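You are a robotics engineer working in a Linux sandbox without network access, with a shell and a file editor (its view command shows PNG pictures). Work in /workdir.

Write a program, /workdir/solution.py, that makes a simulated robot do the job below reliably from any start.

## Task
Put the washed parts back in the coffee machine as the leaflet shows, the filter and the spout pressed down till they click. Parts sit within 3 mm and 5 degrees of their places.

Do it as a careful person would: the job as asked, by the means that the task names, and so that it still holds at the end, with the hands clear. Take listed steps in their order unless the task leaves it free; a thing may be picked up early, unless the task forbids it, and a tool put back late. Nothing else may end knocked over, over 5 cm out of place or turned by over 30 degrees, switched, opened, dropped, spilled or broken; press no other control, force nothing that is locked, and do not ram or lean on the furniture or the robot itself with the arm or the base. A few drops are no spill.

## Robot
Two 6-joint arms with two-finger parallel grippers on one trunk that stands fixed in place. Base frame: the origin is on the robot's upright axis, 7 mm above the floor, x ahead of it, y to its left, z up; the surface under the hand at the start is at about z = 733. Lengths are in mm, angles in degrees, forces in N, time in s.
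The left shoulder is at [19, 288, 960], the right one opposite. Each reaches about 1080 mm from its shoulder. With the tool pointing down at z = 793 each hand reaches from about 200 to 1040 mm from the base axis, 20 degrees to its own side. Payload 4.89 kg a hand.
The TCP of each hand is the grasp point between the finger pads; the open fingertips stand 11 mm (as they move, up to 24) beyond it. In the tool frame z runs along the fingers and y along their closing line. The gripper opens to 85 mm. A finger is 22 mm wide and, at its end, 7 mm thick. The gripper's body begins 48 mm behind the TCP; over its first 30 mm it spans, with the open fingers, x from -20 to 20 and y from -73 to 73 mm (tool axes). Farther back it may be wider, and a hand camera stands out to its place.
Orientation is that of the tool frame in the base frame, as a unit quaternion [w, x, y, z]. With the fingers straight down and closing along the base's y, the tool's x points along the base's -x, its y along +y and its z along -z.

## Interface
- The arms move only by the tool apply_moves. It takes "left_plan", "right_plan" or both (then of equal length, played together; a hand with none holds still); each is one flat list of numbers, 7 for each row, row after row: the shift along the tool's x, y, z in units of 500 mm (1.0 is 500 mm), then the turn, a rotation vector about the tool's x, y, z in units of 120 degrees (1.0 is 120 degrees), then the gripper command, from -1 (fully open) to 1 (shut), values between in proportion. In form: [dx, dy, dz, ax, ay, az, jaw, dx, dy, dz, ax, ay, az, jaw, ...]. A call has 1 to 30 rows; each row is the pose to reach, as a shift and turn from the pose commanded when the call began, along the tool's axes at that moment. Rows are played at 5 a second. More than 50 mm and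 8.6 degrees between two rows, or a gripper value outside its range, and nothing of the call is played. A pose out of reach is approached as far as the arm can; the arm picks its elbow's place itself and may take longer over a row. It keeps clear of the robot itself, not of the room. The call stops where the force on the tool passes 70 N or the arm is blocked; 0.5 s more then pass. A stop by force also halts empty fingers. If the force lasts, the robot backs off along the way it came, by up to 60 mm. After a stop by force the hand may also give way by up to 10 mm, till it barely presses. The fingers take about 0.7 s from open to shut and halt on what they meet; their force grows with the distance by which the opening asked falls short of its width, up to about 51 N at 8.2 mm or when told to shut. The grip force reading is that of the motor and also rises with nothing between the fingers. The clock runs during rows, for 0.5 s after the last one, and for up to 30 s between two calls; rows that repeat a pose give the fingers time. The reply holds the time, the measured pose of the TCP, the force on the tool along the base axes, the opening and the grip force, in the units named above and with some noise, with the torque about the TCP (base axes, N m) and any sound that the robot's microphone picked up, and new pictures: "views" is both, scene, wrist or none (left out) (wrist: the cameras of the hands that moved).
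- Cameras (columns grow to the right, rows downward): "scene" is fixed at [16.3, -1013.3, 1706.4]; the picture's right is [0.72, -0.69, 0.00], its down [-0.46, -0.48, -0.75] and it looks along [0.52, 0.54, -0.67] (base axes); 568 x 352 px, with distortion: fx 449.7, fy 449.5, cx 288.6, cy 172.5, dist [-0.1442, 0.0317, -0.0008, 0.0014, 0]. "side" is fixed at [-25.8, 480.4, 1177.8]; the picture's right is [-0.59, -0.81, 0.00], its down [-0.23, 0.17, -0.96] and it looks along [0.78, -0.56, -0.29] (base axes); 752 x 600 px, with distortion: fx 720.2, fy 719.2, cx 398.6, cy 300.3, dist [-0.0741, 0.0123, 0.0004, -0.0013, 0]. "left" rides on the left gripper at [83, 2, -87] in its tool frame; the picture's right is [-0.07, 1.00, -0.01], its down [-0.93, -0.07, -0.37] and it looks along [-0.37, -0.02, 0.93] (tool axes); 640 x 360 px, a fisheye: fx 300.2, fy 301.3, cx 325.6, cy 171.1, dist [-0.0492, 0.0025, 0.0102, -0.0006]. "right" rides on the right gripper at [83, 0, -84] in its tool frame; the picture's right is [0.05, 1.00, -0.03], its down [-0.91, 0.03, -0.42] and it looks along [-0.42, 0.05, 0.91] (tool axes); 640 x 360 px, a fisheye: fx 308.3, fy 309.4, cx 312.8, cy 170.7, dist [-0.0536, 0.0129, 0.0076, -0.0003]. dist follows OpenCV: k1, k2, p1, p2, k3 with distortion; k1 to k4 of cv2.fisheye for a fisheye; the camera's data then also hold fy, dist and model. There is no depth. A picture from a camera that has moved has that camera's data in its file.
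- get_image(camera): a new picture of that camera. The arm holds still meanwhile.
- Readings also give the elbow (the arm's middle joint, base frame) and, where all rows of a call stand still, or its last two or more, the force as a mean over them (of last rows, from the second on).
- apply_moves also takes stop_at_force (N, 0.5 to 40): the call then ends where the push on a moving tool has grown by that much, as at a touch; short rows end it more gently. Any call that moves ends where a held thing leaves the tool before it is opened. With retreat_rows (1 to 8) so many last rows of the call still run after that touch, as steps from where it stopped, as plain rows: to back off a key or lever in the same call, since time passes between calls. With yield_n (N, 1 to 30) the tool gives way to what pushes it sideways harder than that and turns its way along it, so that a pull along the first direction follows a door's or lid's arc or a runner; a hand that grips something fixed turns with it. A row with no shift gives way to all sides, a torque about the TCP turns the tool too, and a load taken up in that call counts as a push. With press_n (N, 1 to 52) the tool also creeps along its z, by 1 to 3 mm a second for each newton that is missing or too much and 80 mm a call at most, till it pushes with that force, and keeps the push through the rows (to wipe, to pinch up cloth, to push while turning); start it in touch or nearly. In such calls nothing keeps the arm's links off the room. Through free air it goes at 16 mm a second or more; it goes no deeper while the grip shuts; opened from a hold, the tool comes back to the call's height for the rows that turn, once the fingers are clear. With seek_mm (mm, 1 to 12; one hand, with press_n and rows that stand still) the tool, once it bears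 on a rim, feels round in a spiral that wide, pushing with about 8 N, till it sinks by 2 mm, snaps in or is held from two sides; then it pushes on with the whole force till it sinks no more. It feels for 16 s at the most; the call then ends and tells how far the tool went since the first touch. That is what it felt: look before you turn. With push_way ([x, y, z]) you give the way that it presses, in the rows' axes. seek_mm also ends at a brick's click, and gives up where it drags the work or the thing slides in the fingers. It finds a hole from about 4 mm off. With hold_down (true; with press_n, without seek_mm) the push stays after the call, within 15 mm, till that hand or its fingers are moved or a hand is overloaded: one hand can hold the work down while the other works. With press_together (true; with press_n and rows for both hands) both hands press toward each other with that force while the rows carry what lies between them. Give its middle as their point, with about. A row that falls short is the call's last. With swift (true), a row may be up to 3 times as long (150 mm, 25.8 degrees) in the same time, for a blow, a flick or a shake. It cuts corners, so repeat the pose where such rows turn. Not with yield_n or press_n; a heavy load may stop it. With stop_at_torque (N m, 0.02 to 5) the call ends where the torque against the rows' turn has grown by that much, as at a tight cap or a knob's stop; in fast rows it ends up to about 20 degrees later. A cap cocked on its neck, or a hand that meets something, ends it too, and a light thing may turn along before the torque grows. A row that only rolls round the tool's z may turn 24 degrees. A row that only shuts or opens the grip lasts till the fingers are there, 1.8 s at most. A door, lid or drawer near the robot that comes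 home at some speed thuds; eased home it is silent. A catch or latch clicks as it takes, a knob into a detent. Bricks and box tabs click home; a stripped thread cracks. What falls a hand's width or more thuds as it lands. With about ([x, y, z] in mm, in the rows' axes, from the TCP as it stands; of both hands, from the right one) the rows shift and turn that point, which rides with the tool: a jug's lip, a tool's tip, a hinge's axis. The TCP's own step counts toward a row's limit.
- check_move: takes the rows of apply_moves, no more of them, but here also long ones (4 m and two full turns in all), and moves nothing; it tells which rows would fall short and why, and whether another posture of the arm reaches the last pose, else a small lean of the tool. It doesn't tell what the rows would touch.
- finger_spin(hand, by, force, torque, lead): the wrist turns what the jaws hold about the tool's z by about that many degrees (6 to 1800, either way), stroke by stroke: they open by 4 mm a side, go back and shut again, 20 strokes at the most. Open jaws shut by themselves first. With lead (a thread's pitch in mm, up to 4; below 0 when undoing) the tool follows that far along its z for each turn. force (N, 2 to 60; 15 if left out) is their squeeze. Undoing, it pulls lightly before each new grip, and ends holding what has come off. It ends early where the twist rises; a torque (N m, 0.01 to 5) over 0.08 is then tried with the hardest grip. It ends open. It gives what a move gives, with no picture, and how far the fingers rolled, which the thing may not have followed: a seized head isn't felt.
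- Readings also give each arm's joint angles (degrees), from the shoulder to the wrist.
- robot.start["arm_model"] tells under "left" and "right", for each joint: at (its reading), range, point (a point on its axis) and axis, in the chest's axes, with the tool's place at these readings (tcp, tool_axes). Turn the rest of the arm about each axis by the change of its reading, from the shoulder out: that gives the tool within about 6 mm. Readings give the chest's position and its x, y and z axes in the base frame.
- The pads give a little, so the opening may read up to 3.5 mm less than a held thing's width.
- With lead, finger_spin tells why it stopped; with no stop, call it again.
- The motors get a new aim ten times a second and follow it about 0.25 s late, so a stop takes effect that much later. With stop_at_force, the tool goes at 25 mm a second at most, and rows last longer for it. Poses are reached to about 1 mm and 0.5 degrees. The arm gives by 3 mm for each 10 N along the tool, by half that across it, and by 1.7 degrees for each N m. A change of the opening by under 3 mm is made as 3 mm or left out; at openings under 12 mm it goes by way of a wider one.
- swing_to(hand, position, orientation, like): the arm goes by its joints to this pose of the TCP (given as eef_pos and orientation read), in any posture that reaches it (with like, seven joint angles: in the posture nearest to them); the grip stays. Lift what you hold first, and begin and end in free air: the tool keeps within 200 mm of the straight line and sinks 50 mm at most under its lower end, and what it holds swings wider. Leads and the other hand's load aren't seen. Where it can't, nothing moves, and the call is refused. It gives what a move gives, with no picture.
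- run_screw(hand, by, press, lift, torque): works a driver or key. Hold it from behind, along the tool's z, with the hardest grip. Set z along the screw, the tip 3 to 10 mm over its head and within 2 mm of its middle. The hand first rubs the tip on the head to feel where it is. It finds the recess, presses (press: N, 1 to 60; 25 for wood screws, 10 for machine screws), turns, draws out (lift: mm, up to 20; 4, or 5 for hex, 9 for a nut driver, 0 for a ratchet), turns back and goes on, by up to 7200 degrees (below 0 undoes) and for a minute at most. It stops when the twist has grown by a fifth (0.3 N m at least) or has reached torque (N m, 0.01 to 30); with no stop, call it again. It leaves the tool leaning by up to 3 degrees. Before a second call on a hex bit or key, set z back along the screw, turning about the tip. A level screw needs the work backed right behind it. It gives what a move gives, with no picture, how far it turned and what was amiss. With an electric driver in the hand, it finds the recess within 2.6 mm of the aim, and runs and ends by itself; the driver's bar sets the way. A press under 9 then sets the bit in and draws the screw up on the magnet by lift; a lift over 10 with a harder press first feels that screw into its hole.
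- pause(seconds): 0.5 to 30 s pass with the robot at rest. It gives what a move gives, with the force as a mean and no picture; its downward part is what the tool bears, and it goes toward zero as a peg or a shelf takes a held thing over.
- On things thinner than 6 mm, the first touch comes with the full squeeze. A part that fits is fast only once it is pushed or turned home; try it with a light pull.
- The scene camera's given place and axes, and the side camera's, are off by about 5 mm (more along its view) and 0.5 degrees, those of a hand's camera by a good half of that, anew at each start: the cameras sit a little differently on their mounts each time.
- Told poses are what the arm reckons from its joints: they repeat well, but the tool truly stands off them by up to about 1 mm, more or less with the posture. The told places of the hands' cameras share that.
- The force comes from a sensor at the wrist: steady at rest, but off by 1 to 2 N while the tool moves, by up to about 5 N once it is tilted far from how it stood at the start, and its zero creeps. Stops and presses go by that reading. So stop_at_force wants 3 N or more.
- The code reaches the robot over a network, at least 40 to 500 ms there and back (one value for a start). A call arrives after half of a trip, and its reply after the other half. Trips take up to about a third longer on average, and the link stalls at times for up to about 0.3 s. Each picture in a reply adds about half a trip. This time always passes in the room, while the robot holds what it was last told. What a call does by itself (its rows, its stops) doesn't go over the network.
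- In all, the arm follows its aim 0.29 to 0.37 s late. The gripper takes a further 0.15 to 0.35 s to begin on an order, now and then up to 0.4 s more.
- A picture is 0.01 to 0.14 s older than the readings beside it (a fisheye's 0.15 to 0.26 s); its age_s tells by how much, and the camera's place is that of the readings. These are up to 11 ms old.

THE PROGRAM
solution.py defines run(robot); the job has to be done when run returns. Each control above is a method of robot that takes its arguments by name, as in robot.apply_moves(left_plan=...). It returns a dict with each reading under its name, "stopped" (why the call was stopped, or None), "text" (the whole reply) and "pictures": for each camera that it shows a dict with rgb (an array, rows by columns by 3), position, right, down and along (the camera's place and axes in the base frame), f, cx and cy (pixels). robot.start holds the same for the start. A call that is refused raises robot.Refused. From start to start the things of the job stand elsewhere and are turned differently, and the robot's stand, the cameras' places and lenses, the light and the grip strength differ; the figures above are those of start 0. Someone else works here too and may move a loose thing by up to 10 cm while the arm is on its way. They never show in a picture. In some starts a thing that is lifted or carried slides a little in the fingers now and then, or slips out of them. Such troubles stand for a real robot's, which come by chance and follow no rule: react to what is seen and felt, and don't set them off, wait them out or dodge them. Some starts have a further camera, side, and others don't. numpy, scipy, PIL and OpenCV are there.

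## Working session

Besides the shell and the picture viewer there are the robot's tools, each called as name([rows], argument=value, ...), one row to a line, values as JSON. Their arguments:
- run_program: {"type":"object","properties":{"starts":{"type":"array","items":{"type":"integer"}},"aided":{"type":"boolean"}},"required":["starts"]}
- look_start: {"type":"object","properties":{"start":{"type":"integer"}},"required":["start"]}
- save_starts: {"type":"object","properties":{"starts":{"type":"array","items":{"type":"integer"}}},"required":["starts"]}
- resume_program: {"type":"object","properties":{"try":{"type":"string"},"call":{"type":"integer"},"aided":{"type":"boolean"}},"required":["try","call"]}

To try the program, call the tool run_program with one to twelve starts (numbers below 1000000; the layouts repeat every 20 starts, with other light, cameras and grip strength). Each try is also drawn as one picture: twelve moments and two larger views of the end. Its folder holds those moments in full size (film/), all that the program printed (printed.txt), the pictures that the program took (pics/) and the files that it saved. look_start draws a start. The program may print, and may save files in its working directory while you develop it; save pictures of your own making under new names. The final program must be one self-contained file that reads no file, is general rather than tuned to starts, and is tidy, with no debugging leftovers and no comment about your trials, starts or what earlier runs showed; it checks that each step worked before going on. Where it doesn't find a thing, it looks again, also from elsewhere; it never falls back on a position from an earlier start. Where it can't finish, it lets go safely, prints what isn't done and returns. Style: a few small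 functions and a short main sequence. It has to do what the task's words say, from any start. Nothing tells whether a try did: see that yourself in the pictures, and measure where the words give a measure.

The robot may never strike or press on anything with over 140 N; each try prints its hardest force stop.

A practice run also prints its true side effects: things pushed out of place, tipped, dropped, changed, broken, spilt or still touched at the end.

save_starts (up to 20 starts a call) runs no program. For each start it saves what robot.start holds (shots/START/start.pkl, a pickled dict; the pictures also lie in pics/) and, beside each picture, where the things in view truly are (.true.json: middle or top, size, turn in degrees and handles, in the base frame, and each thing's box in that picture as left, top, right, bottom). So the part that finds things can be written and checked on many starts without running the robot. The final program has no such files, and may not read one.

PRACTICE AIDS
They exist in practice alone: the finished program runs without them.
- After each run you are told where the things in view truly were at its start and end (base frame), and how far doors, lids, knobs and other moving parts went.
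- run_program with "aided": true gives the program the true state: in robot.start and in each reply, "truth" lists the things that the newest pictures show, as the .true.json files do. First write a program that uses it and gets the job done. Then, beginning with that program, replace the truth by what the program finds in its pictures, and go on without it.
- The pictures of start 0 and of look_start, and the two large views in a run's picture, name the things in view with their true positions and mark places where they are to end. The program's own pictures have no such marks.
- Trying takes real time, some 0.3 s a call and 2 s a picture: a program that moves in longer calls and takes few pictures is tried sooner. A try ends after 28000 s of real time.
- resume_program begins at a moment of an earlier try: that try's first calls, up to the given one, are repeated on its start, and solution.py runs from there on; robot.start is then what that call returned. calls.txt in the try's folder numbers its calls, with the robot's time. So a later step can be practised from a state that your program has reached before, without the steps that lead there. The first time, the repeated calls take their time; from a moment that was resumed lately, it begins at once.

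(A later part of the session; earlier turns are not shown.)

```bash
cd /workdir && cat src/d_vision.py src/e_planning.py
```

```text
# ---------------------------------------------------------------- seeing

ON_COUNTER = (30, 30, .01, .01, .01, 30)
UPRIGHT = (30, 30, 30, .01, .01, 30)


def sample(image, pixels, kind=cv2.INTER_LINEAR):
    return cv2.remap(image, pixels.astype(np.float32), None, kind)


def edge_energy(image):
    """Per pixel: the strength of the colour gradient, and its direction as a doubled angle."""
    gx, gy = (cv2.Sobel(image, -1, *order, scale=.125) for order in ((1, 0), (0, 1)))
    xx, xy, yy = (cv2.transform(v, np.ones((1, 3))) for v in (gx * gx, gx * gy, gy * gy))
    return cv2.merge([xx + yy, xx - yy, 2 * xy])


class View:
    """A hand camera's picture, with the camera's pose and the shapes of the hands at that moment."""

    def __init__(self, picture, hand, pose, hands):
        self.picture, self.hand, self.pose, self.hands = picture, hand, pose, hands
        self.image = picture['rgb'].astype(np.float32)
        self.noise = 6 * np.percentile(edge_energy(self.image)[20:220, 100:-100, 0], 30) + 1

    @property
    def eye(self):
        return self.pose[:3, 3]

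    def project(self, points):
        lens, local = self.picture, (points - self.eye) @ self.pose[:3, :3]
        off_axis = np.hypot(local[..., 0], local[..., 1]) + 1e-9
        angle = np.arctan2(off_axis, local[..., 2])
        scale = angle * np.polyval([*lens['dist'][::-1], 1], np.minimum(angle, 1.4) ** 2) / off_axis
        return local[..., :2] * scale[..., None] * [lens['f'], lens['fy']] + [lens['cx'], lens['cy']]

    def framed(self, pixels):
        half = np.array(self.image.shape[1::-1]) / 2
        return (abs(pixels - half)[..., 1] < half[1] - 6) & (norm(pixels - half, axis=-1) < half[0] - 25)

    def unhidden(self, points, things):
        rays, shown = points - self.eye, self.framed(self.project(points))
        for shape, pose in [*self.hands, *things]:
            eye, local = inv(pose)[:3] @ self.pose[:, 3], rays @ pose[:3, :3]
            near = shown & (norm(np.cross(shape.centre - eye, unit(local)), axis=1) < shape.radius)
            if near.any():
                shown[near] = shape.cast(eye, local[near])[0] > 1 - 1.5 / norm(rays[near], axis=1)
        return shown

    def outline(self, shape, pose, things):
        """A thing's edge points that show here: in the room, in the picture, and their normals in the picture."""
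        points, along = shape.edges(inv(pose)[:3] @ self.pose[:, 3])
        shown = self.unhidden(carry(pose, points), things)
        points, further = carry(pose, points[shown]), carry(pose, (points + .1 * along)[shown])
        pixels = self.project(points)
        return points, pixels, unit(self.project(further) - pixels)[:, ::-1] * [1, -1]

    def match(self, shape, pose, things, reach):
        """For each edge point: how its moving shifts it across its edge, the way to the seen edge, and a weight."""
        points, pixels, normals = self.outline(shape, pose, things)
        if not len(points):
            return points, points, np.zeros(0), np.zeros(0)
        steps = np.arange(-reach - 1.5, reach + 1.6, .5)
        across = pixels[:, None] + steps[:, None] * normals[:, None]
        profile = sum(sample(self.image, across + normals[:, None, ::-1] * [k, -k], cv2.INTER_CUBIC)
                      for k in (-2, -1, 0, 1, 2))
        slope, steps = norm(profile[:, 4:] - profile[:, :-4], axis=-1) / 10, steps[3:-3]
        before, here, after = slope[:, :-2], slope[:, 1:-1], slope[:, 2:]
        merit = (here >= np.maximum(before, after)) * np.sqrt(here) * np.exp(-.85 * (steps / reach) ** 2)
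        best = np.arange(len(points)), merit.argmax(1)
        fine = (after - before)[best] / (4 * abs(2 * here - before - after)[best] + 1e-6)
        weights = (merit[best] > 0) * here[best] ** 2 / (here[best] ** 2 + self.noise + 20)
        pull = np.stack([((self.project(points + .1 * axis) - pixels) * normals).sum(1) * 10 for axis in (X, Y, Z)], 1)
        return points, pull, steps[best[1]] + np.clip(fine, -.5, .5), weights

    def support(self, shape, pose, things):
        """The share of a thing's edges that the picture bears out, in the direction where it is least, and how many
        of their points show."""
        points, pixels, normals = self.outline(shape, pose, things)
        if not len(points):
            return 0, 0
        tangents = normals[:, ::-1] * [1, -1]
        line = pixels[:, None] + np.arange(-2, 3)[:, None] * tangents[:, None]
        across, along = ((sample(self.image, line + way[:, None]) - sample(self.image, line - way[:, None])) / 2
                         for way in (normals, tangents))
        step, clutter = (across.mean(1) ** 2).sum(1), (along ** 2).sum(2).mean(1)
        weights = (normals @ turn(Z, np.arange(0, 180, 15))[:, :2, 0].T) ** 4 + .005
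        return (step / (step + 2 * clutter + .1 * self.noise) @ weights / weights.sum(0)).min(), len(points)


def levers(frame, points, pull):
    """How small shifts and turns of a frame move its points across their edges."""
    pull = pull @ frame[:3, :3]
    return np.hstack([pull, np.radians(np.cross(carry(inv(frame), points), pull))])


def robust_step(matrix, offsets, weights, reach, sofar, spread):
    """The least-squares step that ignores stray edges and keeps the whole change within about spread."""
    step, prior = np.zeros(len(sofar)), 2 / np.square(spread)
    for scale in reach * np.array([1, .6, .4, .3, .25, .25]):
        weighted = matrix.T * weights / (1 + ((matrix @ step - offsets) / scale) ** 2) ** 2
        step = np.linalg.solve(weighted @ matrix + np.diag(prior), weighted @ offsets - prior * sofar)
    return step


def fit(shape, pose, views, things=(), spread=ON_COUNTER, frame=None, reaches=(6, 4, 3, 2, 2)):
    """Move a pose till the shape's edges lie on those in the views; spread is its freedom in the frame's axes."""
    frame = shift(carry(pose, shape.centre)[0]) if frame is None else frame
    local, change = inv(frame) @ pose, np.zeros(6)
    for reach in reaches:
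        points, pull, offsets, weights = map(np.concatenate, zip(*(v.match(shape, pose, things, reach) for v in views)))
        change += robust_step(levers(frame @ shift(change[:3]), points, pull), offsets, weights, reach, change, spread)
        pose = frame @ twist(change) @ local
    return pose


def likeness(shape, pose, views, things=()):
    """The share of a thing's edges that the views bear out."""
    shares, counts = np.transpose([view.support(shape, pose, things) for view in views])
    return shares @ counts / (counts.sum() + 10)


def calibrate(machine, views, freedom):
    """Fit the machine's pose together with how each camera truly sits on its hand, and correct the views."""
    first, told, change = machine, [camera_pose(view.picture) for view in views], np.zeros(18)
    spread = np.r_[freedom, np.tile([2, 2, 4, .25, .25, .25], 2)]
    for reach in (10, 8, 8, 6, 6, 4, 4, 3, 2, 2):
        rows = []
        for view in views:
            points, pull, offsets, weights = view.match(SHAPES['machine'], machine, (), reach)
            cameras = [-levers(view.pose, points, pull) * (hand == view.hand) for hand in SIDE]
            rows.append((np.hstack([levers(machine, points, pull), *cameras]), offsets, weights))
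        change += robust_step(*map(np.concatenate, zip(*rows)), reach, change, spread)
        machine, errors = first @ twist(change[:6]), dict(zip(SIDE, twist(change[6:].reshape(2, 6))))
        for view, pose in zip(views, told):
            view.pose = pose @ errors[view.hand]
    return machine, errors


class Sweep:
    """Level slices through the space over the counter; an edge shows in a slice where all views agree on it."""
    CELL = 2.5

    def __init__(self, views, frame, half_size):
        self.views, self.frame, self.slices = views, frame, {}
        x, y = np.meshgrid(*(np.arange(-half, half, self.CELL) for half in half_size))
        self.ground = carry(frame, np.stack([x, y, 0 * x], -1)).astype(np.float32)
        self.sparse = cv2.resize(self.ground, None, fx=.25, fy=.25)

    def flattened(self, height):
        """Each view laid flat at that height, with how much it counts at each cell."""
        points, size = self.sparse + height * Z, self.ground.shape[1::-1]
        for view in self.views:
            shown = view.unhidden(points.reshape(-1, 3), ()).reshape(points.shape[:2])
            weight = ndimage.minimum_filter(shown, 3) * ((view.eye - points)[..., 2] / norm(view.eye - points, axis=-1)) ** 4
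            yield view, sample(view.image, cv2.resize(view.project(points), size)), cv2.resize(weight.astype(np.float32), size)

    def edges(self, height):
        if height not in self.slices:
            total, count = 0, .5
            for view, image, weight in self.flattened(height):
                energy = cv2.GaussianBlur(edge_energy(image), None, .8)
                total, count = total + energy[..., 1:] * (weight / (energy[..., 0] + view.noise))[..., None], count + weight
            self.slices[height] = np.pad(np.moveaxis(total, -1, 0) / count, ((0, 0), (120, 120), (120, 120))).astype(np.float32)
        return self.slices[height]

    def candidates(self, shape, rest, yaws, count):
        """The poses at which a shape, lying as in rest, best fits the slices."""
        points, along = shape.edges(inv(rest)[:3] @ [1, 2, 3000, 1])
        level = np.flatnonzero(abs(along @ rest[2, :3]) < .3)
        level = level[np.linspace(0, len(level) - 1, 70).astype(int)]
        rows, columns = self.ground.shape[:2]
        scores = np.zeros((len(yaws), rows, columns), np.float32)
        for score, pose in zip(scores, turn(Z, yaws) @ rest):
            for (x, y, z), (dx, dy, _) in zip(carry(pose, points[level]), (along[level] @ pose[:3, :3].T).tolist()):
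                row, column = round(y / self.CELL) + 120, round(x / self.CELL) + 120
                cosine, sine = self.edges(4 * round(z / 4))[:, row:row + rows, column:column + columns]
                score += cv2.addWeighted(cosine, dy * dy - dx * dx, sine, -2 * dx * dy, 0)
        peaks = np.argwhere((scores == ndimage.maximum_filter(scores, (5, 9, 9), mode='wrap')) & (scores > .4 * scores.max()))
        peaks = peaks[np.argsort(-scores[tuple(peaks.T)])[:count]]
        return [shift(self.ground[row, column] - self.frame[:3, 3]) @ self.frame @ turn(Z, yaws[k]) @ rest
                for k, row, column in peaks]


# ---------------------------------------------------------------- planning

BACK_OFF = shift(-55 * Z)
LIFT = shift(25 * Z)
ROOMY = 25


class Scene:
    """Where things are believed to be."""

    def __init__(self):
        self.poses, self.counter = {}, COUNTER + 50
        self.footholds, self.border = [], np.array([[0, 0, 1e3]])

    def things(self, *but):
        return [(SHAPES[name], pose) for name, pose in self.poses.items() if name not in but]

    def middle(self, name):
        return carry(self.poses[name], SHAPES[name].centre)[0]

    def goal(self, name):
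        """The pose that a part is to have, turned like the machine."""
        part = PARTS[name]
        return nearest(self.poses[part.base] @ shift(part.seat) @ likes(name), self.poses['machine'])

    def widen_border(self):
        self.footholds += [self.middle(name)[:2] for name in self.poses]
        self.border = ConvexHull([*self.footholds, *carry(self.poses['machine'], SHAPES['machine'].middle)[:, :2]]).equations

    def outside(self, points):
        """How far points lie beyond the stretch of counter that the job's things stand on."""
        return (points[..., :2] @ self.border[:, :2].T + self.border[:, 2]).max(-1)

    def gaps(self, middles, radii, things, limit=ROOMY):
        gaps = np.zeros(middles.shape[:-1]) + radii + limit
        for shape, pose in things:
            near = norm(middles - carry(pose, shape.centre), axis=-1) < shape.radius + gaps
            gaps[near] = np.minimum(gaps[near], shape.distance(carry(inv(pose), middles[near])))
        return gaps - radii

    def clearance(self, middles, radii, *but):
        """How far sets of balls stay from the counter, from the known things and from the clutter around them."""
        ground = self.counter + np.clip(self.outside(middles) - 110, 0, 115)
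        return np.minimum(self.gaps(middles, radii, self.things(*but)), middles[..., 2] - ground - radii).min(-1)

    def overlaps(self, name, pose):
        """Whether a part at this pose would share much of its room with another thing."""
        return np.mean(self.gaps(carry(pose, SHAPES[name].points), 0, self.things(name)) < 2) > .05

    def free_spots(self, name):
        """Roomy places on the counter for a part, each with the room to spare."""
        grid = np.stack(np.meshgrid(range(400, 1100, 15), range(-800, 600, 15), self.counter), -1).reshape(-1, 3)
        room = self.gaps(grid[:, None] + [8 * Z, 50 * Z], 0, self.things(name), 120).min(1)
        room = np.minimum(room, 30 - self.outside(grid)) - SHAPES[name].radius
        while room.max() > 5:
            spot = grid[room.argmax()]
            yield spot, room.max()
            room[norm(grid - spot, axis=1) < 70] = 0


def likes(name, count=24):
    """The turns that leave a part looking the same; so many of them for a round one."""
    return turn(Z, np.linspace(0, 360, PARTS[name].symmetry or count, endpoint=False))


def nearest(poses, model):
    return poses[(poses * model)[:, :3, :3].sum((1, 2)).argmax()]


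@lru_cache
def rests(name, firmness=0):
    """The ways in which a part can lie on the counter, upright first, with its weight that far within its foot."""
    shape = SHAPES[name]
    cloud = np.stack(np.meshgrid(*np.linspace(shape.low, shape.high, 50).T), -1).reshape(-1, 3)
    balance = cloud[shape.tone_at(cloud) != AIR].mean(0)
    faces = ConvexHull(shape.points - balance).equations
    found = []
    for down in [-Z, *faces[np.argsort(-faces[:, 3]), :3]]:
        tip = aligned(down, -Z)
        height = ((shape.points - balance) @ down).max()
        foot = carry(inv(tip), firmness * turn(Z, np.arange(0, 360, 45))[:, :3, 0] - height * Z)
        stable = (foot @ faces[:, :3].T + faces[:, 3]).max() < .05
        if stable and all((rest @ likes(name) @ np.r_[down, 0])[:, 2].min() > -.95 for rest in found):
            found.append(shift(height * Z) @ tip @ shift(-balance))
    return np.array(found)


@dataclass
class Grasp:
    pose: np.ndarray  # of the tool, in the part's frame
    width: int
    cost: float


def pad_pose(hold, lean, flip, on_corner=False):
    """The tool's pose with the last 22 mm of the pads, or else their leading corner, right over a hold's point."""
    *point, bearing, width = hold
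    hand = turn(Z, bearing) @ turn(Y, lean) @ POINTING_DOWN @ turn(Z, flip)
    corner = hand[:3, :3] @ [11 * np.sign(round(hand[2, 0] * (hand[2, 2] - 1e-3), 6)), 0, 11]
    return shift(point - corner * (1 if on_corner else Z)) @ hand @ shift((11 - fingertip(width)) * Z)


@lru_cache
def grasps(name, tight):
    """The ways to hold a part; the more of the pads bears on it, and the nearer its middle, the cheaper."""
    shape, found = SHAPES[name], []
    leans = np.union1d(range(-170, 181, 10), np.arange(-60, 60, 2.5) * tight)
    for hold, lean, flip in product(PARTS[name].holds, leans, (0, 180)):
        pose, width, tip = pad_pose(hold, lean, flip), hold[4], fingertip(hold[4])
        pad = np.array(list(product(range(-10, 11, 2), [width / 2 - 1, 1 - width / 2], tip - np.arange(1, 36, 2))))
        touch, balls = pad[shape.tone_at(carry(pose, pad)) != AIR], hand_balls(width + 2)
        if len(touch) > 12 and (shape.distance(carry(pose, balls[:, :3])) - balls[:, 3]).min() > 0:
            found.append(Grasp(pose, width, (2 + norm(hold[:2]) / 10) / norm(touch.std(0)[::2])))
    return found


def reach_cost(hand, tools, entries):
    """How awkward it is to work at these tool poses, and the joint angles there, backed off and at the entries."""
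    joints = joint_angles(hand, np.array([tools, tools @ BACK_OFF, entries]))
    margin = joint_margin(joints).min(0)
    feasible = (margin > 2) & (np.ptp(joints, axis=0).max(-1) < 60)
    return np.where(feasible, 5 * (1 + tools[..., 2, 2]) + 8 / (5 + abs(margin)), np.inf), joints


class Station:
    """A place where a part is taken or put: its equally good poses there, where it comes in from for each, and how
    much the fingers open. costs holds, by hand, grasp and pose, what handling it there takes."""

    def __init__(self, choices, poses, entries, slack=16, extra=0):
        self.poses, self.slack, self.extra, self.checked = poses, slack, extra, False
        self.choices, self.entries = choices, entries
        self.rate(lambda middles, radii: 2, 0, range(0))

    def rate(self, clearance, least, openings):
        held = np.array([grasp.pose for grasp in self.choices])[:, None]
        tools, entries = self.poses @ held, self.entries @ held
        widths, own = np.array([(grasp.width, grasp.cost) for grasp in self.choices]).T[..., None] + 0 * tools[..., 0, 0]
        self.costs = np.full((2, *widths.shape), np.inf)
        for (hand, row), width in product(zip(SIDE, self.costs), np.unique(widths)):
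            chosen = (widths == width) & (tools[..., 2, 2] < -.3)
            cost, joints = reach_cost(hand, tools[chosen], entries[chosen])
            clear = np.where(np.isfinite(cost), ROOMY if openings else 2., -1.)
            for angles, opening in zip(joints[[0, 0, 1, 2]], openings):
                open_ = clear > least
                balls = arm_balls(hand, angles[open_], hand_balls(min(85, width + opening)))
                clear[open_] = np.minimum(clear[open_], clearance(*balls))
            row[chosen] = cost + (own + self.extra)[chosen] + np.where(clear > least, 4 / (2 + abs(clear)), np.inf)

    def check(self, scene, name, least):
        self.checked = True
        self.rate(lambda *balls: scene.clearance(*balls, name), least, (self.slack, 6, self.slack, 6))


def cheapest_chain(costs):
    """Stations and grasps by turns that lead from station 0 to station 1."""
    links = sparse.csr_matrix(np.nan_to_num(costs, posinf=0))
    onward = dijkstra(sparse.bmat([[None, links], [links.T, None]]), indices=1, return_predecessors=True)[1]
    chain = [0]
    while onward[chain[-1]] >= 0:
        chain.append(onward[chain[-1]])
    return chain[::2], [node - len(costs) for node in chain[1::2]]


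def plan(scene, name):
    """The next move of a part toward its seat, if need be by way of the counter: the hand, the grasp, the part's
    pose as taken, its pose as put down, and whether that is the seat."""
    part, goal = PARTS[name], scene.goal(name)
    for tight in (False, True):
        choices, least, turns = grasps(name, tight), .5 if tight else 2.5, likes(name, 72 if tight else 24)
        here, seats = scene.poses[name] @ likes(name), goal @ turns
        entries, extra = shift(goal[:3, :3] @ part.entry) @ seats, 0
        if tight and not part.button:
            seats, entries = np.vstack([seats, shift(part.mouth[2] * .55 * Z) @ seats]), np.vstack([entries] * 2)
            extra = np.repeat([0, .5], len(turns))
        stations = [Station(choices, here, LIFT @ here), Station(choices, seats, entries, 7, extra)]
        for rest in rests(name, 0 if tight else 5):
            for (spot, room), yaw in product(scene.free_spots(name), range(0, 360 // (part.symmetry or 12), 30)):
                poses = shift(spot) @ turn(Z, yaw) @ rest @ likes(name)
                stations.append(Station(choices, poses, LIFT @ poses, extra=10 / (10 + room)))
            while True:
                chain, links = cheapest_chain(np.array([station.costs.min(-1).ravel() for station in stations]))
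                unchecked = [stations[k] for k in chain if not stations[k].checked]
                if not unchecked:
                    break
                for station in unchecked:
                    station.check(scene, name, least)
            if links:
                side, index = divmod(links[0], len(choices))
                taken, put = (stations[k].poses[stations[k].costs[side, index].argmin()] for k in chain[:2])
                plan.tight = tight
                return list(SIDE)[side], choices[index], taken, put, chain[1] == 1
            if not all(np.isfinite(station.costs).any() for station in stations[:2]):
                break
    raise Trouble(f'no way to take the {name} to its seat')


def ladder(hand, pose):
    """Joint angles for a pose and for rungs above it, the tool leaning outward where the arm is too short."""
    hinge = unit(np.cross(pose[:3, 3] - SHOULDER * [1, SIDE[hand], 1], Z))
    rungs = shift(pose[:3, 3] + np.arange(0, 400, 30)[:, None, None] * Z)
    joints = joint_angles(hand, rungs @ turn(hinge, np.arange(0, 60, 2)) @ shift(-pose[:3, 3]) @ pose)
    return [row[margin > 0][0] for row, margin in zip(joints, joint_margin(joints)) if margin.max() > 0]


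def route(scene, hand, start, end, balls, *but):
    """Joint angles at the corners of a way up, across and down that keeps clear of things."""
    ups, downs = ladder(hand, start), ladder(hand, end)
    for i, j in sorted(product(range(len(ups)), range(len(downs))), key=lambda pair: sum(pair) + max(pair)):
        corners = ups[0], ups[i], downs[j], downs[0]
        path = np.vstack([np.linspace(a, b, 2 + int(norm((b - a) * [1, 1, .6, .4, .3, .15])))
                          for a, b in zip(corners, corners[1:])])
        middles, radii = arm_balls(hand, path, balls)
        clear = scene.clearance(middles, radii, *but)
        needed = [min(clear[k] / 2, clear[k] - 1) + norm((middles - middles[k])[:, 0, :2], axis=1) / 5 for k in (0, -1)]
        if (clear >= np.minimum(np.minimum(*needed), ROOMY - 1)).all():
            route.last = i, j
            return corners
    raise Trouble('no clear way')
```

```bash
cd /workdir && cat src/f_robot.py src/g_finding.py src/h_handling.py src/i_main.py dev/hooks.py dev/off.py dev/sv.py
```

```text
# ---------------------------------------------------------------- moving

ROW_UNITS = np.repeat([500, 120], 3)
PARKED = {hand: shift([480, 400 * side, 1100]) @ turn(Y, -20) @ POINTING_DOWN for hand, side in SIDE.items()}


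def camera_pose(picture):
    pose = shift(picture['position'])
    pose[:3, :3] = Rotation.from_matrix(np.transpose([picture[k] for k in ('right', 'down', 'along')])).as_matrix()
    return pose


class Arm:
    """One arm. While it holds a part, load is its name and held its pose in the tool's frame."""

    def __init__(self, robot, hand):
        self.robot, self.hand, self.reply = robot, hand, robot.start
        self.opening, self.load, self.held = self.width, None, None
        self.camera_error = np.eye(4)
        self.mount = inv(self.pose) @ camera_pose(robot.start['pictures'].get(hand) or self.picture())

    def reading(self, name):
        return self.reply[f'{self.hand}_{name}']

    @property
    def pose(self):
        axes = Rotation.from_quat(np.roll(self.reading('orientation'), -1))
        return twist(np.r_[self.reading('eef_pos'), axes.as_rotvec(degrees=True)])

    @property
    def width(self):
        return int(np.clip(round(self.reading('grip_width')), 0, 85))

    def play(self, poses, **options):
        """Move the tool through the poses, and tell whether something stopped it."""
        for first in range(0, len(poses), 28):
            batch = [*poses[first:first + 28]]
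            rows = [[*untwist(inv(self.pose) @ pose) / ROW_UNITS, 1 - self.opening / 42.5] for pose in batch + batch[-1:] * 2]
            try:
                self.reply = self.robot.apply_moves(**{f'{self.hand}_plan': np.ravel(rows).round(7).tolist()}, **options)
            except self.robot.Refused as refusal:
                raise Trouble(refusal)
            if self.load and 'left the tool' in str(self.reply['stopped']):
                name, self.load = self.load, None
                raise Lost(name, carry(self.pose @ self.held, SHAPES[name].centre)[0])
            if self.reply['stopped']:
                return True
        return False

    def slide(self, target, step=5, force=8):
        """Go straight to a pose, and tell whether the tool met something on the way."""
        change = untwist(inv(self.pose) @ target)
        count = int(max(norm(change[:3]) / step, norm(change[3:]) / 3)) + 1
        return self.play(self.pose @ twist(np.linspace(0, change, count + 1)[1:]), stop_at_force=force)

    def follow(self, corners):
        """Go by the joints from corner to corner, easing in and out."""
        poses = []
        for a, b in zip(corners, corners[1:]):
            count = int(max(abs(b - a) @ [.6, .6, .4, .2, .2, 0], abs(b - a).max() / 3.5)) + 2
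            share = np.sin(np.linspace(0, np.pi / 2, count + 1)[1:, None]) ** 2
            poses += [*arm_frames(self.hand, a + share * (b - a))[-1]]
        if self.play(poses) or norm((self.pose - poses[-1])[:3, 3]) > 8:
            raise Trouble(f'the {self.hand} arm was held up')

    def grip(self, opening):
        self.opening = min(opening, 85)
        self.play([self.pose] * 2)

    def picture(self):
        self.play([self.pose], views='wrist')
        return self.reply['pictures'][self.hand]


class Cell(Scene):
    """The scene with the robot in it."""

    def __init__(self, robot):
        super().__init__()
        self.robot, self.arms = robot, {hand: Arm(robot, hand) for hand in SIDE}

    def travel(self, arm, target):
        """Take a hand and its load to a pose through free air, with the other arm out of the way."""
        other = self.arms[OTHER[arm.hand]]
        if target is not PARKED[arm.hand] and norm(other.pose - PARKED[other.hand]) > 10:
            self.travel(other, PARKED[other.hand])
        balls = hand_balls(max(arm.width, arm.opening))
        if arm.load:
            balls = np.vstack([balls, np.pad(carry(arm.held, SHAPES[arm.load].points[::3]), ((0, 0), (0, 1)))])
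        arm.follow(route(self, arm.hand, arm.pose, target, balls, arm.load))

    def park(self):
        for arm in self.arms.values():
            self.travel(arm, PARKED[arm.hand])

    def view(self, arm):
        picture = arm.picture()
        hands = [(finger_shape(each.width), each.pose) for each in self.arms.values()]
        return View(picture, arm.hand, camera_pose(picture) @ arm.camera_error, hands)

    def look(self, arm, eye, target):
        """A view of target from as near to eye as the arm can bring its camera."""
        inward = unit((SHOULDER * [1, SIDE[arm.hand], 1] - eye) * [1, 1, 0])
        for back, up in sorted(product(range(0, 400, 25), range(0, 200, 25)), key=norm):
            camera = shift(eye + back * inward + up * Z)
            camera = camera @ aligned(Z, unit(target - camera[:3, 3]))
            tools = camera @ turn(Z, np.arange(0, 360, 10)) @ inv(arm.mount)
            joints = joint_angles(arm.hand, tools)
            tools, joints = tools[joint_margin(joints) > 8], joints[joint_margin(joints) > 8]
            free = self.clearance(*arm_balls(arm.hand, joints, hand_balls(85))) > ROOMY - 1
            if free.any():
                self.travel(arm, tools[free][tools[free, 2, 2].argmin()])
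                arm.opening = 85
                return self.view(arm)
        raise Trouble('no place to look from')


# ---------------------------------------------------------------- finding things

# Eyes and targets of the left hand's round over the counter, with x toward the machine; the right one's mirrors it.
TOUR = np.array([[(560, 420, 410), (760, 380, 0)], [(540, 150, 410), (740, 110, 0)], [(640, 130, 310), (860, 20, 50)],
                 [(780, 130, 350), (780, 110, 0)], [(900, 220, 350), (860, 130, 0)], [(880, 450, 350), (850, 380, 0)],
                 [(700, 330, 380), (900, 280, 0)]])
SEEN = .33


def reddest_place(views):
    grid = np.stack(np.meshgrid(range(500, 1150, 5), range(-900, 700, 5), COUNTER + 110), -1)[:, :, 0]
    votes = sum(sample(np.float32(v.image[..., 0] > 1.7 * v.image[..., 1] + 3), v.project(grid)) for v in views)
    return grid.reshape(-1, 3)[ndimage.gaussian_filter(votes ** 2, 7).argmax()] - 110 * Z


def facing(place):
    """The frame at the height of a place whose x runs from the robot's axis toward it."""
    return shift(place[2] * Z) @ turn(Z, np.degrees(np.arctan2(place[1], place[0])))


def tour(cell, frame):
    return [cell.look(arm, *carry(frame, stop * [1, SIDE[hand], 1])) for hand, arm in cell.arms.items() for stop in TOUR]


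def best_match(name, views, sweep, rest, yaws, count, things=(), spread=ON_COUNTER):
    """The best likeness of a large thing in a sweep, and its pose."""
    shape = SHAPES[name]
    poses = [fit(shape, pose, views, things, spread, reaches=(10, 8, 6, 4, 3))
             for pose in sweep.candidates(shape, rest, yaws, count)]
    return max(((likeness(shape, pose, views, things), pose) for pose in poses), key=itemgetter(0))


def find_machine(cell):
    """Look the counter over till the machine is found, and set the cameras and the heights right by it."""
    cell.park()
    views = [cell.view(arm) for arm in cell.arms.values()]
    for swing in (0, 15, -15):
        views += tour(cell, facing(reddest_place(views)) @ turn(Z, swing))
        sweep = Sweep(views, shift(reddest_place(views)), (260, 260))
        machine = best_match('machine', views, sweep, shift(-67 * Y), np.arange(0, 360, 4), 3, (), UPRIGHT)[1]
        machine = calibrate(machine, views, UPRIGHT)[0]
        if likeness(SHAPES['machine'], machine, views) > .45:
            break
    else:
        raise Trouble('the machine was not found')
    cell.poses['machine'], cell.counter = machine, machine[2, 3] + 10
    top = carry(machine, MACHINE_TOP)[0]
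    machine = shift((push(cell, 'machine', top, 3) - top[2]) * Z) @ machine
    cell.poses['machine'], errors = calibrate(machine, views, ON_COUNTER)
    cell.counter = machine[2, 3]
    for hand, arm in cell.arms.items():
        arm.camera_error = errors[hand]
    return views


def locate(scene, names, views, sweep, ways):
    """Place parts where the views bear out most of their edges, no two in one spot; ways gives their rests."""
    for name in names:
        scene.poses.pop(name, None)
    finds, things = [], scene.things()
    for name in names:
        shape = SHAPES[name]
        for rest in ways(name):
            yaws = np.arange(0, 360 / (PARTS[name].symmetry or 60) if abs(rest[2, 2]) > .99 else 360, 6)
            for pose in sweep.candidates(shape, rest, yaws, 7):
                middle = carry(pose, shape.centre)
                near = sorted(views, key=lambda v: (not v.unhidden(middle, things)[0], norm(v.eye - middle)))[:8]
                pose = fit(shape, pose, near, things, reaches=(4, 3, 2))
                score = likeness(shape, pose, near, things)
                if score > SEEN:
                    finds.append(((score - .25) * len(shape.edges(np.array([300, 400, 900]))[0]), name, pose))
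    for _, name, pose in sorted(finds, key=itemgetter(0), reverse=True):
        if name not in scene.poses and not scene.overlaps(name, pose):
            scene.poses[name] = pose


def as_washed(name):
    return rests(name)[:2 if name == 'filter' else 1]


def survey(cell):
    """Find the machine, the leaflet and the parts."""
    views = find_machine(cell)
    frame = facing(cell.poses['machine'][:3, 3])
    sweep = Sweep(views, frame @ shift(1050 * X), (250, 700))
    score, leaflet = best_match('leaflet', views, sweep, turn(X, -30), np.arange(-150, -30, 1.5), 8, cell.things())
    if score > .5:
        cell.poses['leaflet'] = leaflet
    locate(cell, PARTS, views, Sweep(views, frame @ shift(830 * X), (340, 660)), as_washed)
    cell.widen_border()


def search(cell, name, place):
    """Find a part again, however it lies: first around a place, then all over the counter."""
    cell.poses.pop(name, None)
    place = np.r_[place[:2], cell.counter]
    arm = cell.arms['left' if place[1] > 0 else 'right']
    ring = facing(place) @ turn(Z, np.array([-100, -150, 150, 100]))
    views = [cell.look(arm, place + offset, place + 20 * Z) for offset in (330 * Z, *(ring[:, :3, :3] @ [220, 0, 220]))]
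    locate(cell, [name], views, Sweep(views, shift(place), (200, 200)), rests)
    if name not in cell.poses:
        frame = facing(cell.poses['machine'][:3, 3])
        views = tour(cell, frame)
        locate(cell, [name], views, Sweep(views, frame @ shift(850 * X), (360, 700)), rests)
    if name not in cell.poses:
        raise Lost(name, place)
    cell.widen_border()


# ---------------------------------------------------------------- handling

IN_HAND = (4, .5, 4, .7, 4, .7)
DRIFT = (1, 1, 1, .2, .2, .2)
IN_SEAT = (1, 1, .3, .01, .01, 1)


def push(cell, name, point, force):
    """Press down on a point of a thing with shut fingertips; gives the height at which they came to bear."""
    choices = [Grasp(pad_pose((0, 0, 0, 0, 0), lean, flip, on_corner=True), 0, 0)
               for lean, flip in product(range(0, 60, 5), (0, 180))]
    poses = shift(point) @ turn(Z, np.arange(0, 360, 10))
    station = Station(choices, poses, LIFT @ poses, slack=0)
    station.check(cell, name, .5)
    side, index, k = np.unravel_index(station.costs.argmin(), station.costs.shape)
    if np.isinf(station.costs.min()):
        raise Trouble(f'no way to press on the {name}')
    arm, tool = cell.arms[list(SIDE)[side]], poses[k] @ choices[index].pose
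    arm.opening = 0
    cell.travel(arm, LIFT @ tool)
    arm.slide(shift(5 * Z) @ tool)
    arm.slide(shift(-(8 + force / 2) * Z) @ tool, 1, force)
    height = (arm.pose @ inv(choices[index].pose))[2, 3]
    arm.slide(LIFT @ tool, force=30)
    return height


def confirm(cell, arm, name, pose):
    """The pose of a loose part as the hand's camera shows it now."""
    shape, views, things = SHAPES[name], [cell.view(arm)], cell.things(name)
    pose = fit(shape, pose, views, things, reaches=(10, 6, 4, 3, 2))
    if likeness(shape, pose, views, things) < SEEN:
        raise Lost(name, cell.middle(name))
    cell.poses[name] = pose
    return pose


def pick(cell, arm, name, grasp, pose):
    """Close in on a part, making sure at each stage that it is still there, and lift it."""
    arm.opening = min(85, grasp.width + 16)
    cell.travel(arm, pose @ grasp.pose @ BACK_OFF)
    pose = confirm(cell, arm, name, pose)
    try:
        if arm.slide(pose @ grasp.pose @ shift(-35 * Z)) or arm.slide(pose @ grasp.pose, force=6):
            raise Lost(name, cell.middle(name))
        pose = confirm(cell, arm, name, pose)
        arm.slide(pose @ grasp.pose)
        arm.grip(0)
        if abs(arm.width - grasp.width) > 4:
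            raise Lost(name, cell.middle(name))
    except Trouble:
        arm.grip(max(arm.width, grasp.width + 16))
        arm.slide(arm.pose @ BACK_OFF, force=30)
        raise
    arm.load, arm.held = name, inv(arm.pose) @ cell.poses.pop(name)
    arm.slide(LIFT @ arm.pose, force=20)


def track(cell, arm):
    """Take a view and see in it how the load now sits in the fingers."""
    view, shape, things = cell.view(arm), SHAPES[arm.load], cell.things()
    pads = arm.pose @ shift((fingertip(arm.width) - 8) * Z)
    pose = fit(shape, arm.pose @ arm.held, [view], things, IN_HAND, pads, (12, 8, 6, 4, 3, 2))
    arm.held = inv(arm.pose) @ pose
    return view


def seat_shift(cell, name, view, things):
    """How far the seat of a part appears moved in a view: the arm and the camera are never quite where they say."""
    machine, base = cell.poses['machine'], PARTS[name].base
    moved = fit(SHAPES['machine'], machine, [view], things + cell.things('machine'), DRIFT, view.pose) @ inv(machine)
    if base != 'machine':
        moved = fit(SHAPES[base], moved @ cell.poses[base], [view], things + cell.things(base), IN_SEAT) @ inv(cell.poses[base])
    return moved


def release(cell, arm, slack):
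    cell.poses[arm.load], arm.load = arm.pose @ arm.held, None
    arm.grip(max(arm.width + slack, 12))
    arm.slide(arm.pose @ BACK_OFF, force=20)


def set_down(cell, arm, pose):
    """Put the load on the counter."""
    cell.travel(arm, LIFT @ pose @ inv(arm.held))
    track(cell, arm)
    arm.slide(shift(4 * Z) @ pose @ inv(arm.held), force=5) or arm.slide(shift(-6 * Z) @ pose @ inv(arm.held), 1, 3)
    name = arm.load
    release(cell, arm, 16)
    cell.poses[name] = pose


def seat(cell, arm, pose):
    """Bring the load to its seat by eye, and ease it in by feel."""
    name, part = arm.load, PARTS[arm.load]
    entry, mouth = np.array([part.entry, part.mouth]) @ cell.poses['machine'][:3, :3].T
    out = unit(mouth * (abs(mouth) > 3))
    cell.travel(arm, shift(entry) @ pose @ inv(arm.held))
    for _ in range(2):
        view = track(cell, arm)
        target = seat_shift(cell, name, view, [(SHAPES[name], arm.pose @ arm.held)]) @ pose @ inv(arm.held)
        print(' aim', untwist(inv(pose) @ target @ arm.held).round(1), end='')
        if _ == 0:
            arm.slide(shift(entry) @ target)
        arm.slide(shift(mouth + 4 * out) @ target)
    arm.slide(shift(mouth - (mouth @ out + 4) * out) @ target, 1.5, 4)
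    short = (arm.pose - target)[:3, 3] @ out
    print(' short %.1f' % short, np.round(arm.reading('contact_force')), end='')
    if short > max(2.5, mouth @ out - 4):
        arm.play([arm.pose], press_n=8, seek_mm=4, push_way=(-out @ arm.pose[:3, :3]).tolist())
        short = (arm.pose - target)[:3, 3] @ out
        print(' SEEK', untwist(inv(target @ arm.held) @ arm.pose @ arm.held).round(1), arm.reply['stopped'], end='')
    print()
    release(cell, arm, 7)


def install(cell, name):
    for attempt in range(6):
        try:
            if name == 'spout' and not attempt:
                search(cell, name, cell.middle(name))
            hand, grasp, taken, put, final = plan(cell, name)
            pick(cell, cell.arms[hand], name, grasp, taken)
            (seat if final else set_down)(cell, cell.arms[hand], put)
            if final:
                cell.poses[name] = cell.goal(name)
                if PARTS[name].button:
                    point = carry(cell.poses[name], np.array(PARTS[name].button))[0]
                    print(' pressed', push(cell, name, point, 40) - point[2])
                return
        except Lost as lost:
            print(lost)
            search(cell, lost.name, lost.place)
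    raise Trouble(name)


def run(robot):
    cell = Cell(robot)
    survey(cell)
    for name in PARTS:
        install(cell, name)
    cell.park()
# appended to development builds: logging only
import pickle as _pk, time as _tm, sys as _sys, traceback as _tb
np.set_printoptions(precision=1, suppress=True, linewidth=200)
_log = open('log.txt', 'w'); _print = print; _st = dict(n=0, k=0, t=0, truth={})
def print(*a, **k): _print(*a, **k, file=_log, flush=True)
_NAMES = dict(bin='capsule bin', tray='drip tray', grid='cup grid', tank='water tank', filter='water filter', tank_lid='tank lid', jug='milk frother jug', whisk='frother whisk', frother_lid='frother lid', holder='capsule holder', spout='coffee spout', machine='coffee machine')
class _Robot:
    def __init__(s, r): s.r, s.start, s.Refused = r, r.start, r.Refused; s.f = open('replies.txt', 'w')
    def apply_moves(s, **k):
        t0 = _tm.time(); r = s.r.apply_moves(**k); _st['k'] += _tm.time() - t0; _st['n'] += 1; _st['t'] = r['time']; h = 'left' if 'left_plan' in k else 'right'
        if r.get('truth'): _st['truth'] = {t['name']: t for t in r['truth']}
        who = '/'.join(f.name for f in _tb.extract_stack()[-5:-2])
        extra = [l for l in r['text'].split('\n') if not l.startswith(('left_', 'right_', 'time', 'chest', 'left joints', 'right joints'))]
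        _print(_st['n'], r['time'], '(%.1f)' % (_tm.time() - t0), who, {a: b for a, b in k.items() if 'plan' not in a}, r[h + '_eef_pos'], 'F', r[h + '_contact_force'], 'w', r[h + '_grip_width'], 'elbow', r[h + '_joint angles'][3], *extra, file=s.f, flush=True)
        for l in extra:
            if 'sound' in l or 'left the tool' in l: print(f' [#{_st["n"]} {l[:70]}]')
        return r
def _state(c): return dict(poses=dict(c.poses), counter=c.counter, footholds=c.footholds, border=c.border, other={k: v for k, v in vars(c).items() if k not in ('robot', 'arms')}, arms={h: {k: v for k, v in vars(a).items() if k not in ('robot', 'reply')} for h, a in c.arms.items()})
_view = Cell.view
def _v(c, arm):
    v = _view(c, arm)
    _pk.dump(dict(_state(c), pic=v.picture, hand=arm.hand, pose=v.pose, tools={h: (a.width, a.pose) for h, a in c.arms.items()}, truth=_st['truth'], who='/'.join(f.name for f in _tb.extract_stack()[-4:-1])), open(f'v{_st["n"]:04d}.pkl', 'wb'))
    return v
Cell.view = _v
_plan = plan
def plan(c, n):
    _pk.dump(_state(c), open(f's{_st["n"]:04d}.pkl', 'wb')); r = _plan(c, n); h, g, a, b, last = r[:5]; tl = lambda T: round(np.degrees(np.arccos(np.clip(-(T @ g.pose)[2, 2], -1, 1))))
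    print(f'#{_st["n"]} t{_st["t"]:.0f} {n} {h} w{g.width} tilt {tl(a)}>{tl(b)}', 'seat' if last is True else b[:3, 3].round()); return r
_search = search
def search(c, n, *p):
    k = _st['n']; _search(c, n, *p); print(f' search #{k}', n, c.middle(n), 'up', c.poses[n][2, :3])
_run = run
def run(robot):
    t0 = _tm.time()
    try: _run(_Robot(robot))
    except Exception: print(_tb.format_exc()[-900:])
    print('calls', _st['n'], 'sim', _st['t'], 'real', round(_tm.time() - t0), 'in calls', round(_st['k']))
"""offline helpers: load src as a module, survey data as Views, truth as poses"""
import glob,pickle,sys,time
exec(''.join(open(f).read() for f in sorted(glob.glob('/workdir/src/*.py'))))
import base as B
from viz import sheet,lab,gam
NAMES=dict(bin='capsule bin',tray='drip tray',grid='cup grid',tank='water tank',filter='water filter',tank_lid='tank lid',jug='milk frother jug',whisk='frother whisk',frother_lid='frother lid',holder='capsule holder',spout='coffee spout',machine='coffee machine')
def true_pose(n,t):
    R=turn(Z,t['yaw'])@turn(Y,t['tilt']); return shift(t['centre'])@R@shift(-SHAPES[n].centre)
def survey_data(s):
    d=pickle.load(open(glob.glob(f'/workdir/runs/0[01]?_start{s}/survey.pkl')[0],'rb'))
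    V=[View(c,c['hand'],B.cam_pose(c),[(finger_shape(85),c['tool']),(finger_shape(85),c['other'])]) for c in d['pics']]
    return d,V
def yaw_of(T): return np.degrees(np.arctan2(T[1,0],T[0,0]))
def draw(v,items,size=360,pad=14,things=()):
    uv=[v.outline(s,T,things)[1] for s,T in items]; u2=v.project(carry(items[0][1],items[0][0].points)).clip(0,[640,360])
    m=(u2.min(0)+u2.max(0))/2; k=size/(np.ptp(u2,axis=0).max()+2*pad)
    im=cv2.warpAffine(gam(v.picture['rgb']),np.c_[np.eye(2)*k,size/2-m*k],(size,size),flags=cv2.INTER_CUBIC)
    for u,col in zip(uv,[(0,255,0),(255,0,0),(255,255,0),(0,255,255)]*9):
        for p in (u-m)*k+size/2: cv2.circle(im,tuple(int(round(x*16)) for x in np.clip(p,-999,9999)),9,col,-1,cv2.LINE_AA,4)
    return im
np.set_printoptions(precision=2,suppress=True,linewidth=200)
def calibrated(s):
    d,V=survey_data(s); M,err=pickle.load(open(f'/workdir/dev/cal_{s}.pkl','rb'))
    for v in V: v.pose=v.pose@err[v.hand]
    return d,V,M
def load_view(run,k):
    d=pickle.load(open(glob.glob(f'/workdir/runs/{run}/v{k:04d}.pkl')[0],'rb'))
    return d,View(d['pic'],d['hand'],d['pose'],[(finger_shape(w),T) for w,T in d['tools'].values()])
def scene_from(d):
    sc=Scene(); vars(sc).update(d['other']); sc.poses=dict(d['poses']); return sc
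"""sv.py RUN scale call call ... : saved views with the believed outlines (green; load in red)"""
from off import *
ims=[]; z=float(sys.argv[2])
for k in map(int,sys.argv[3:]):
    d,v=load_view(sys.argv[1],abs(k)); im=cv2.resize(gam(v.picture['rgb'],.6),None,fx=z,fy=z,interpolation=cv2.INTER_CUBIC)
    it=[(SHAPES[n],T,(0,255,0)) for n,T in d['poses'].items()]+[(SHAPES[a['load']],d['tools'][h][1]@a['held'],(255,0,0)) for h,a in d['arms'].items() if a['load']]
    for S,T,col in it*(k>0):
        for p in (v.outline(S,T,[x[:2] for x in it if x[0] is not S])[1]+.5)*z-.5: cv2.circle(im,tuple(int(round(x*16)) for x in p),int(4*z),col,-1,cv2.LINE_AA,4)
    ims.append(lab(im,f"{k} {d['who'][-24:]}"))
sheet(ims,max(1,min(len(ims),int(3/z))),'a.png')
```

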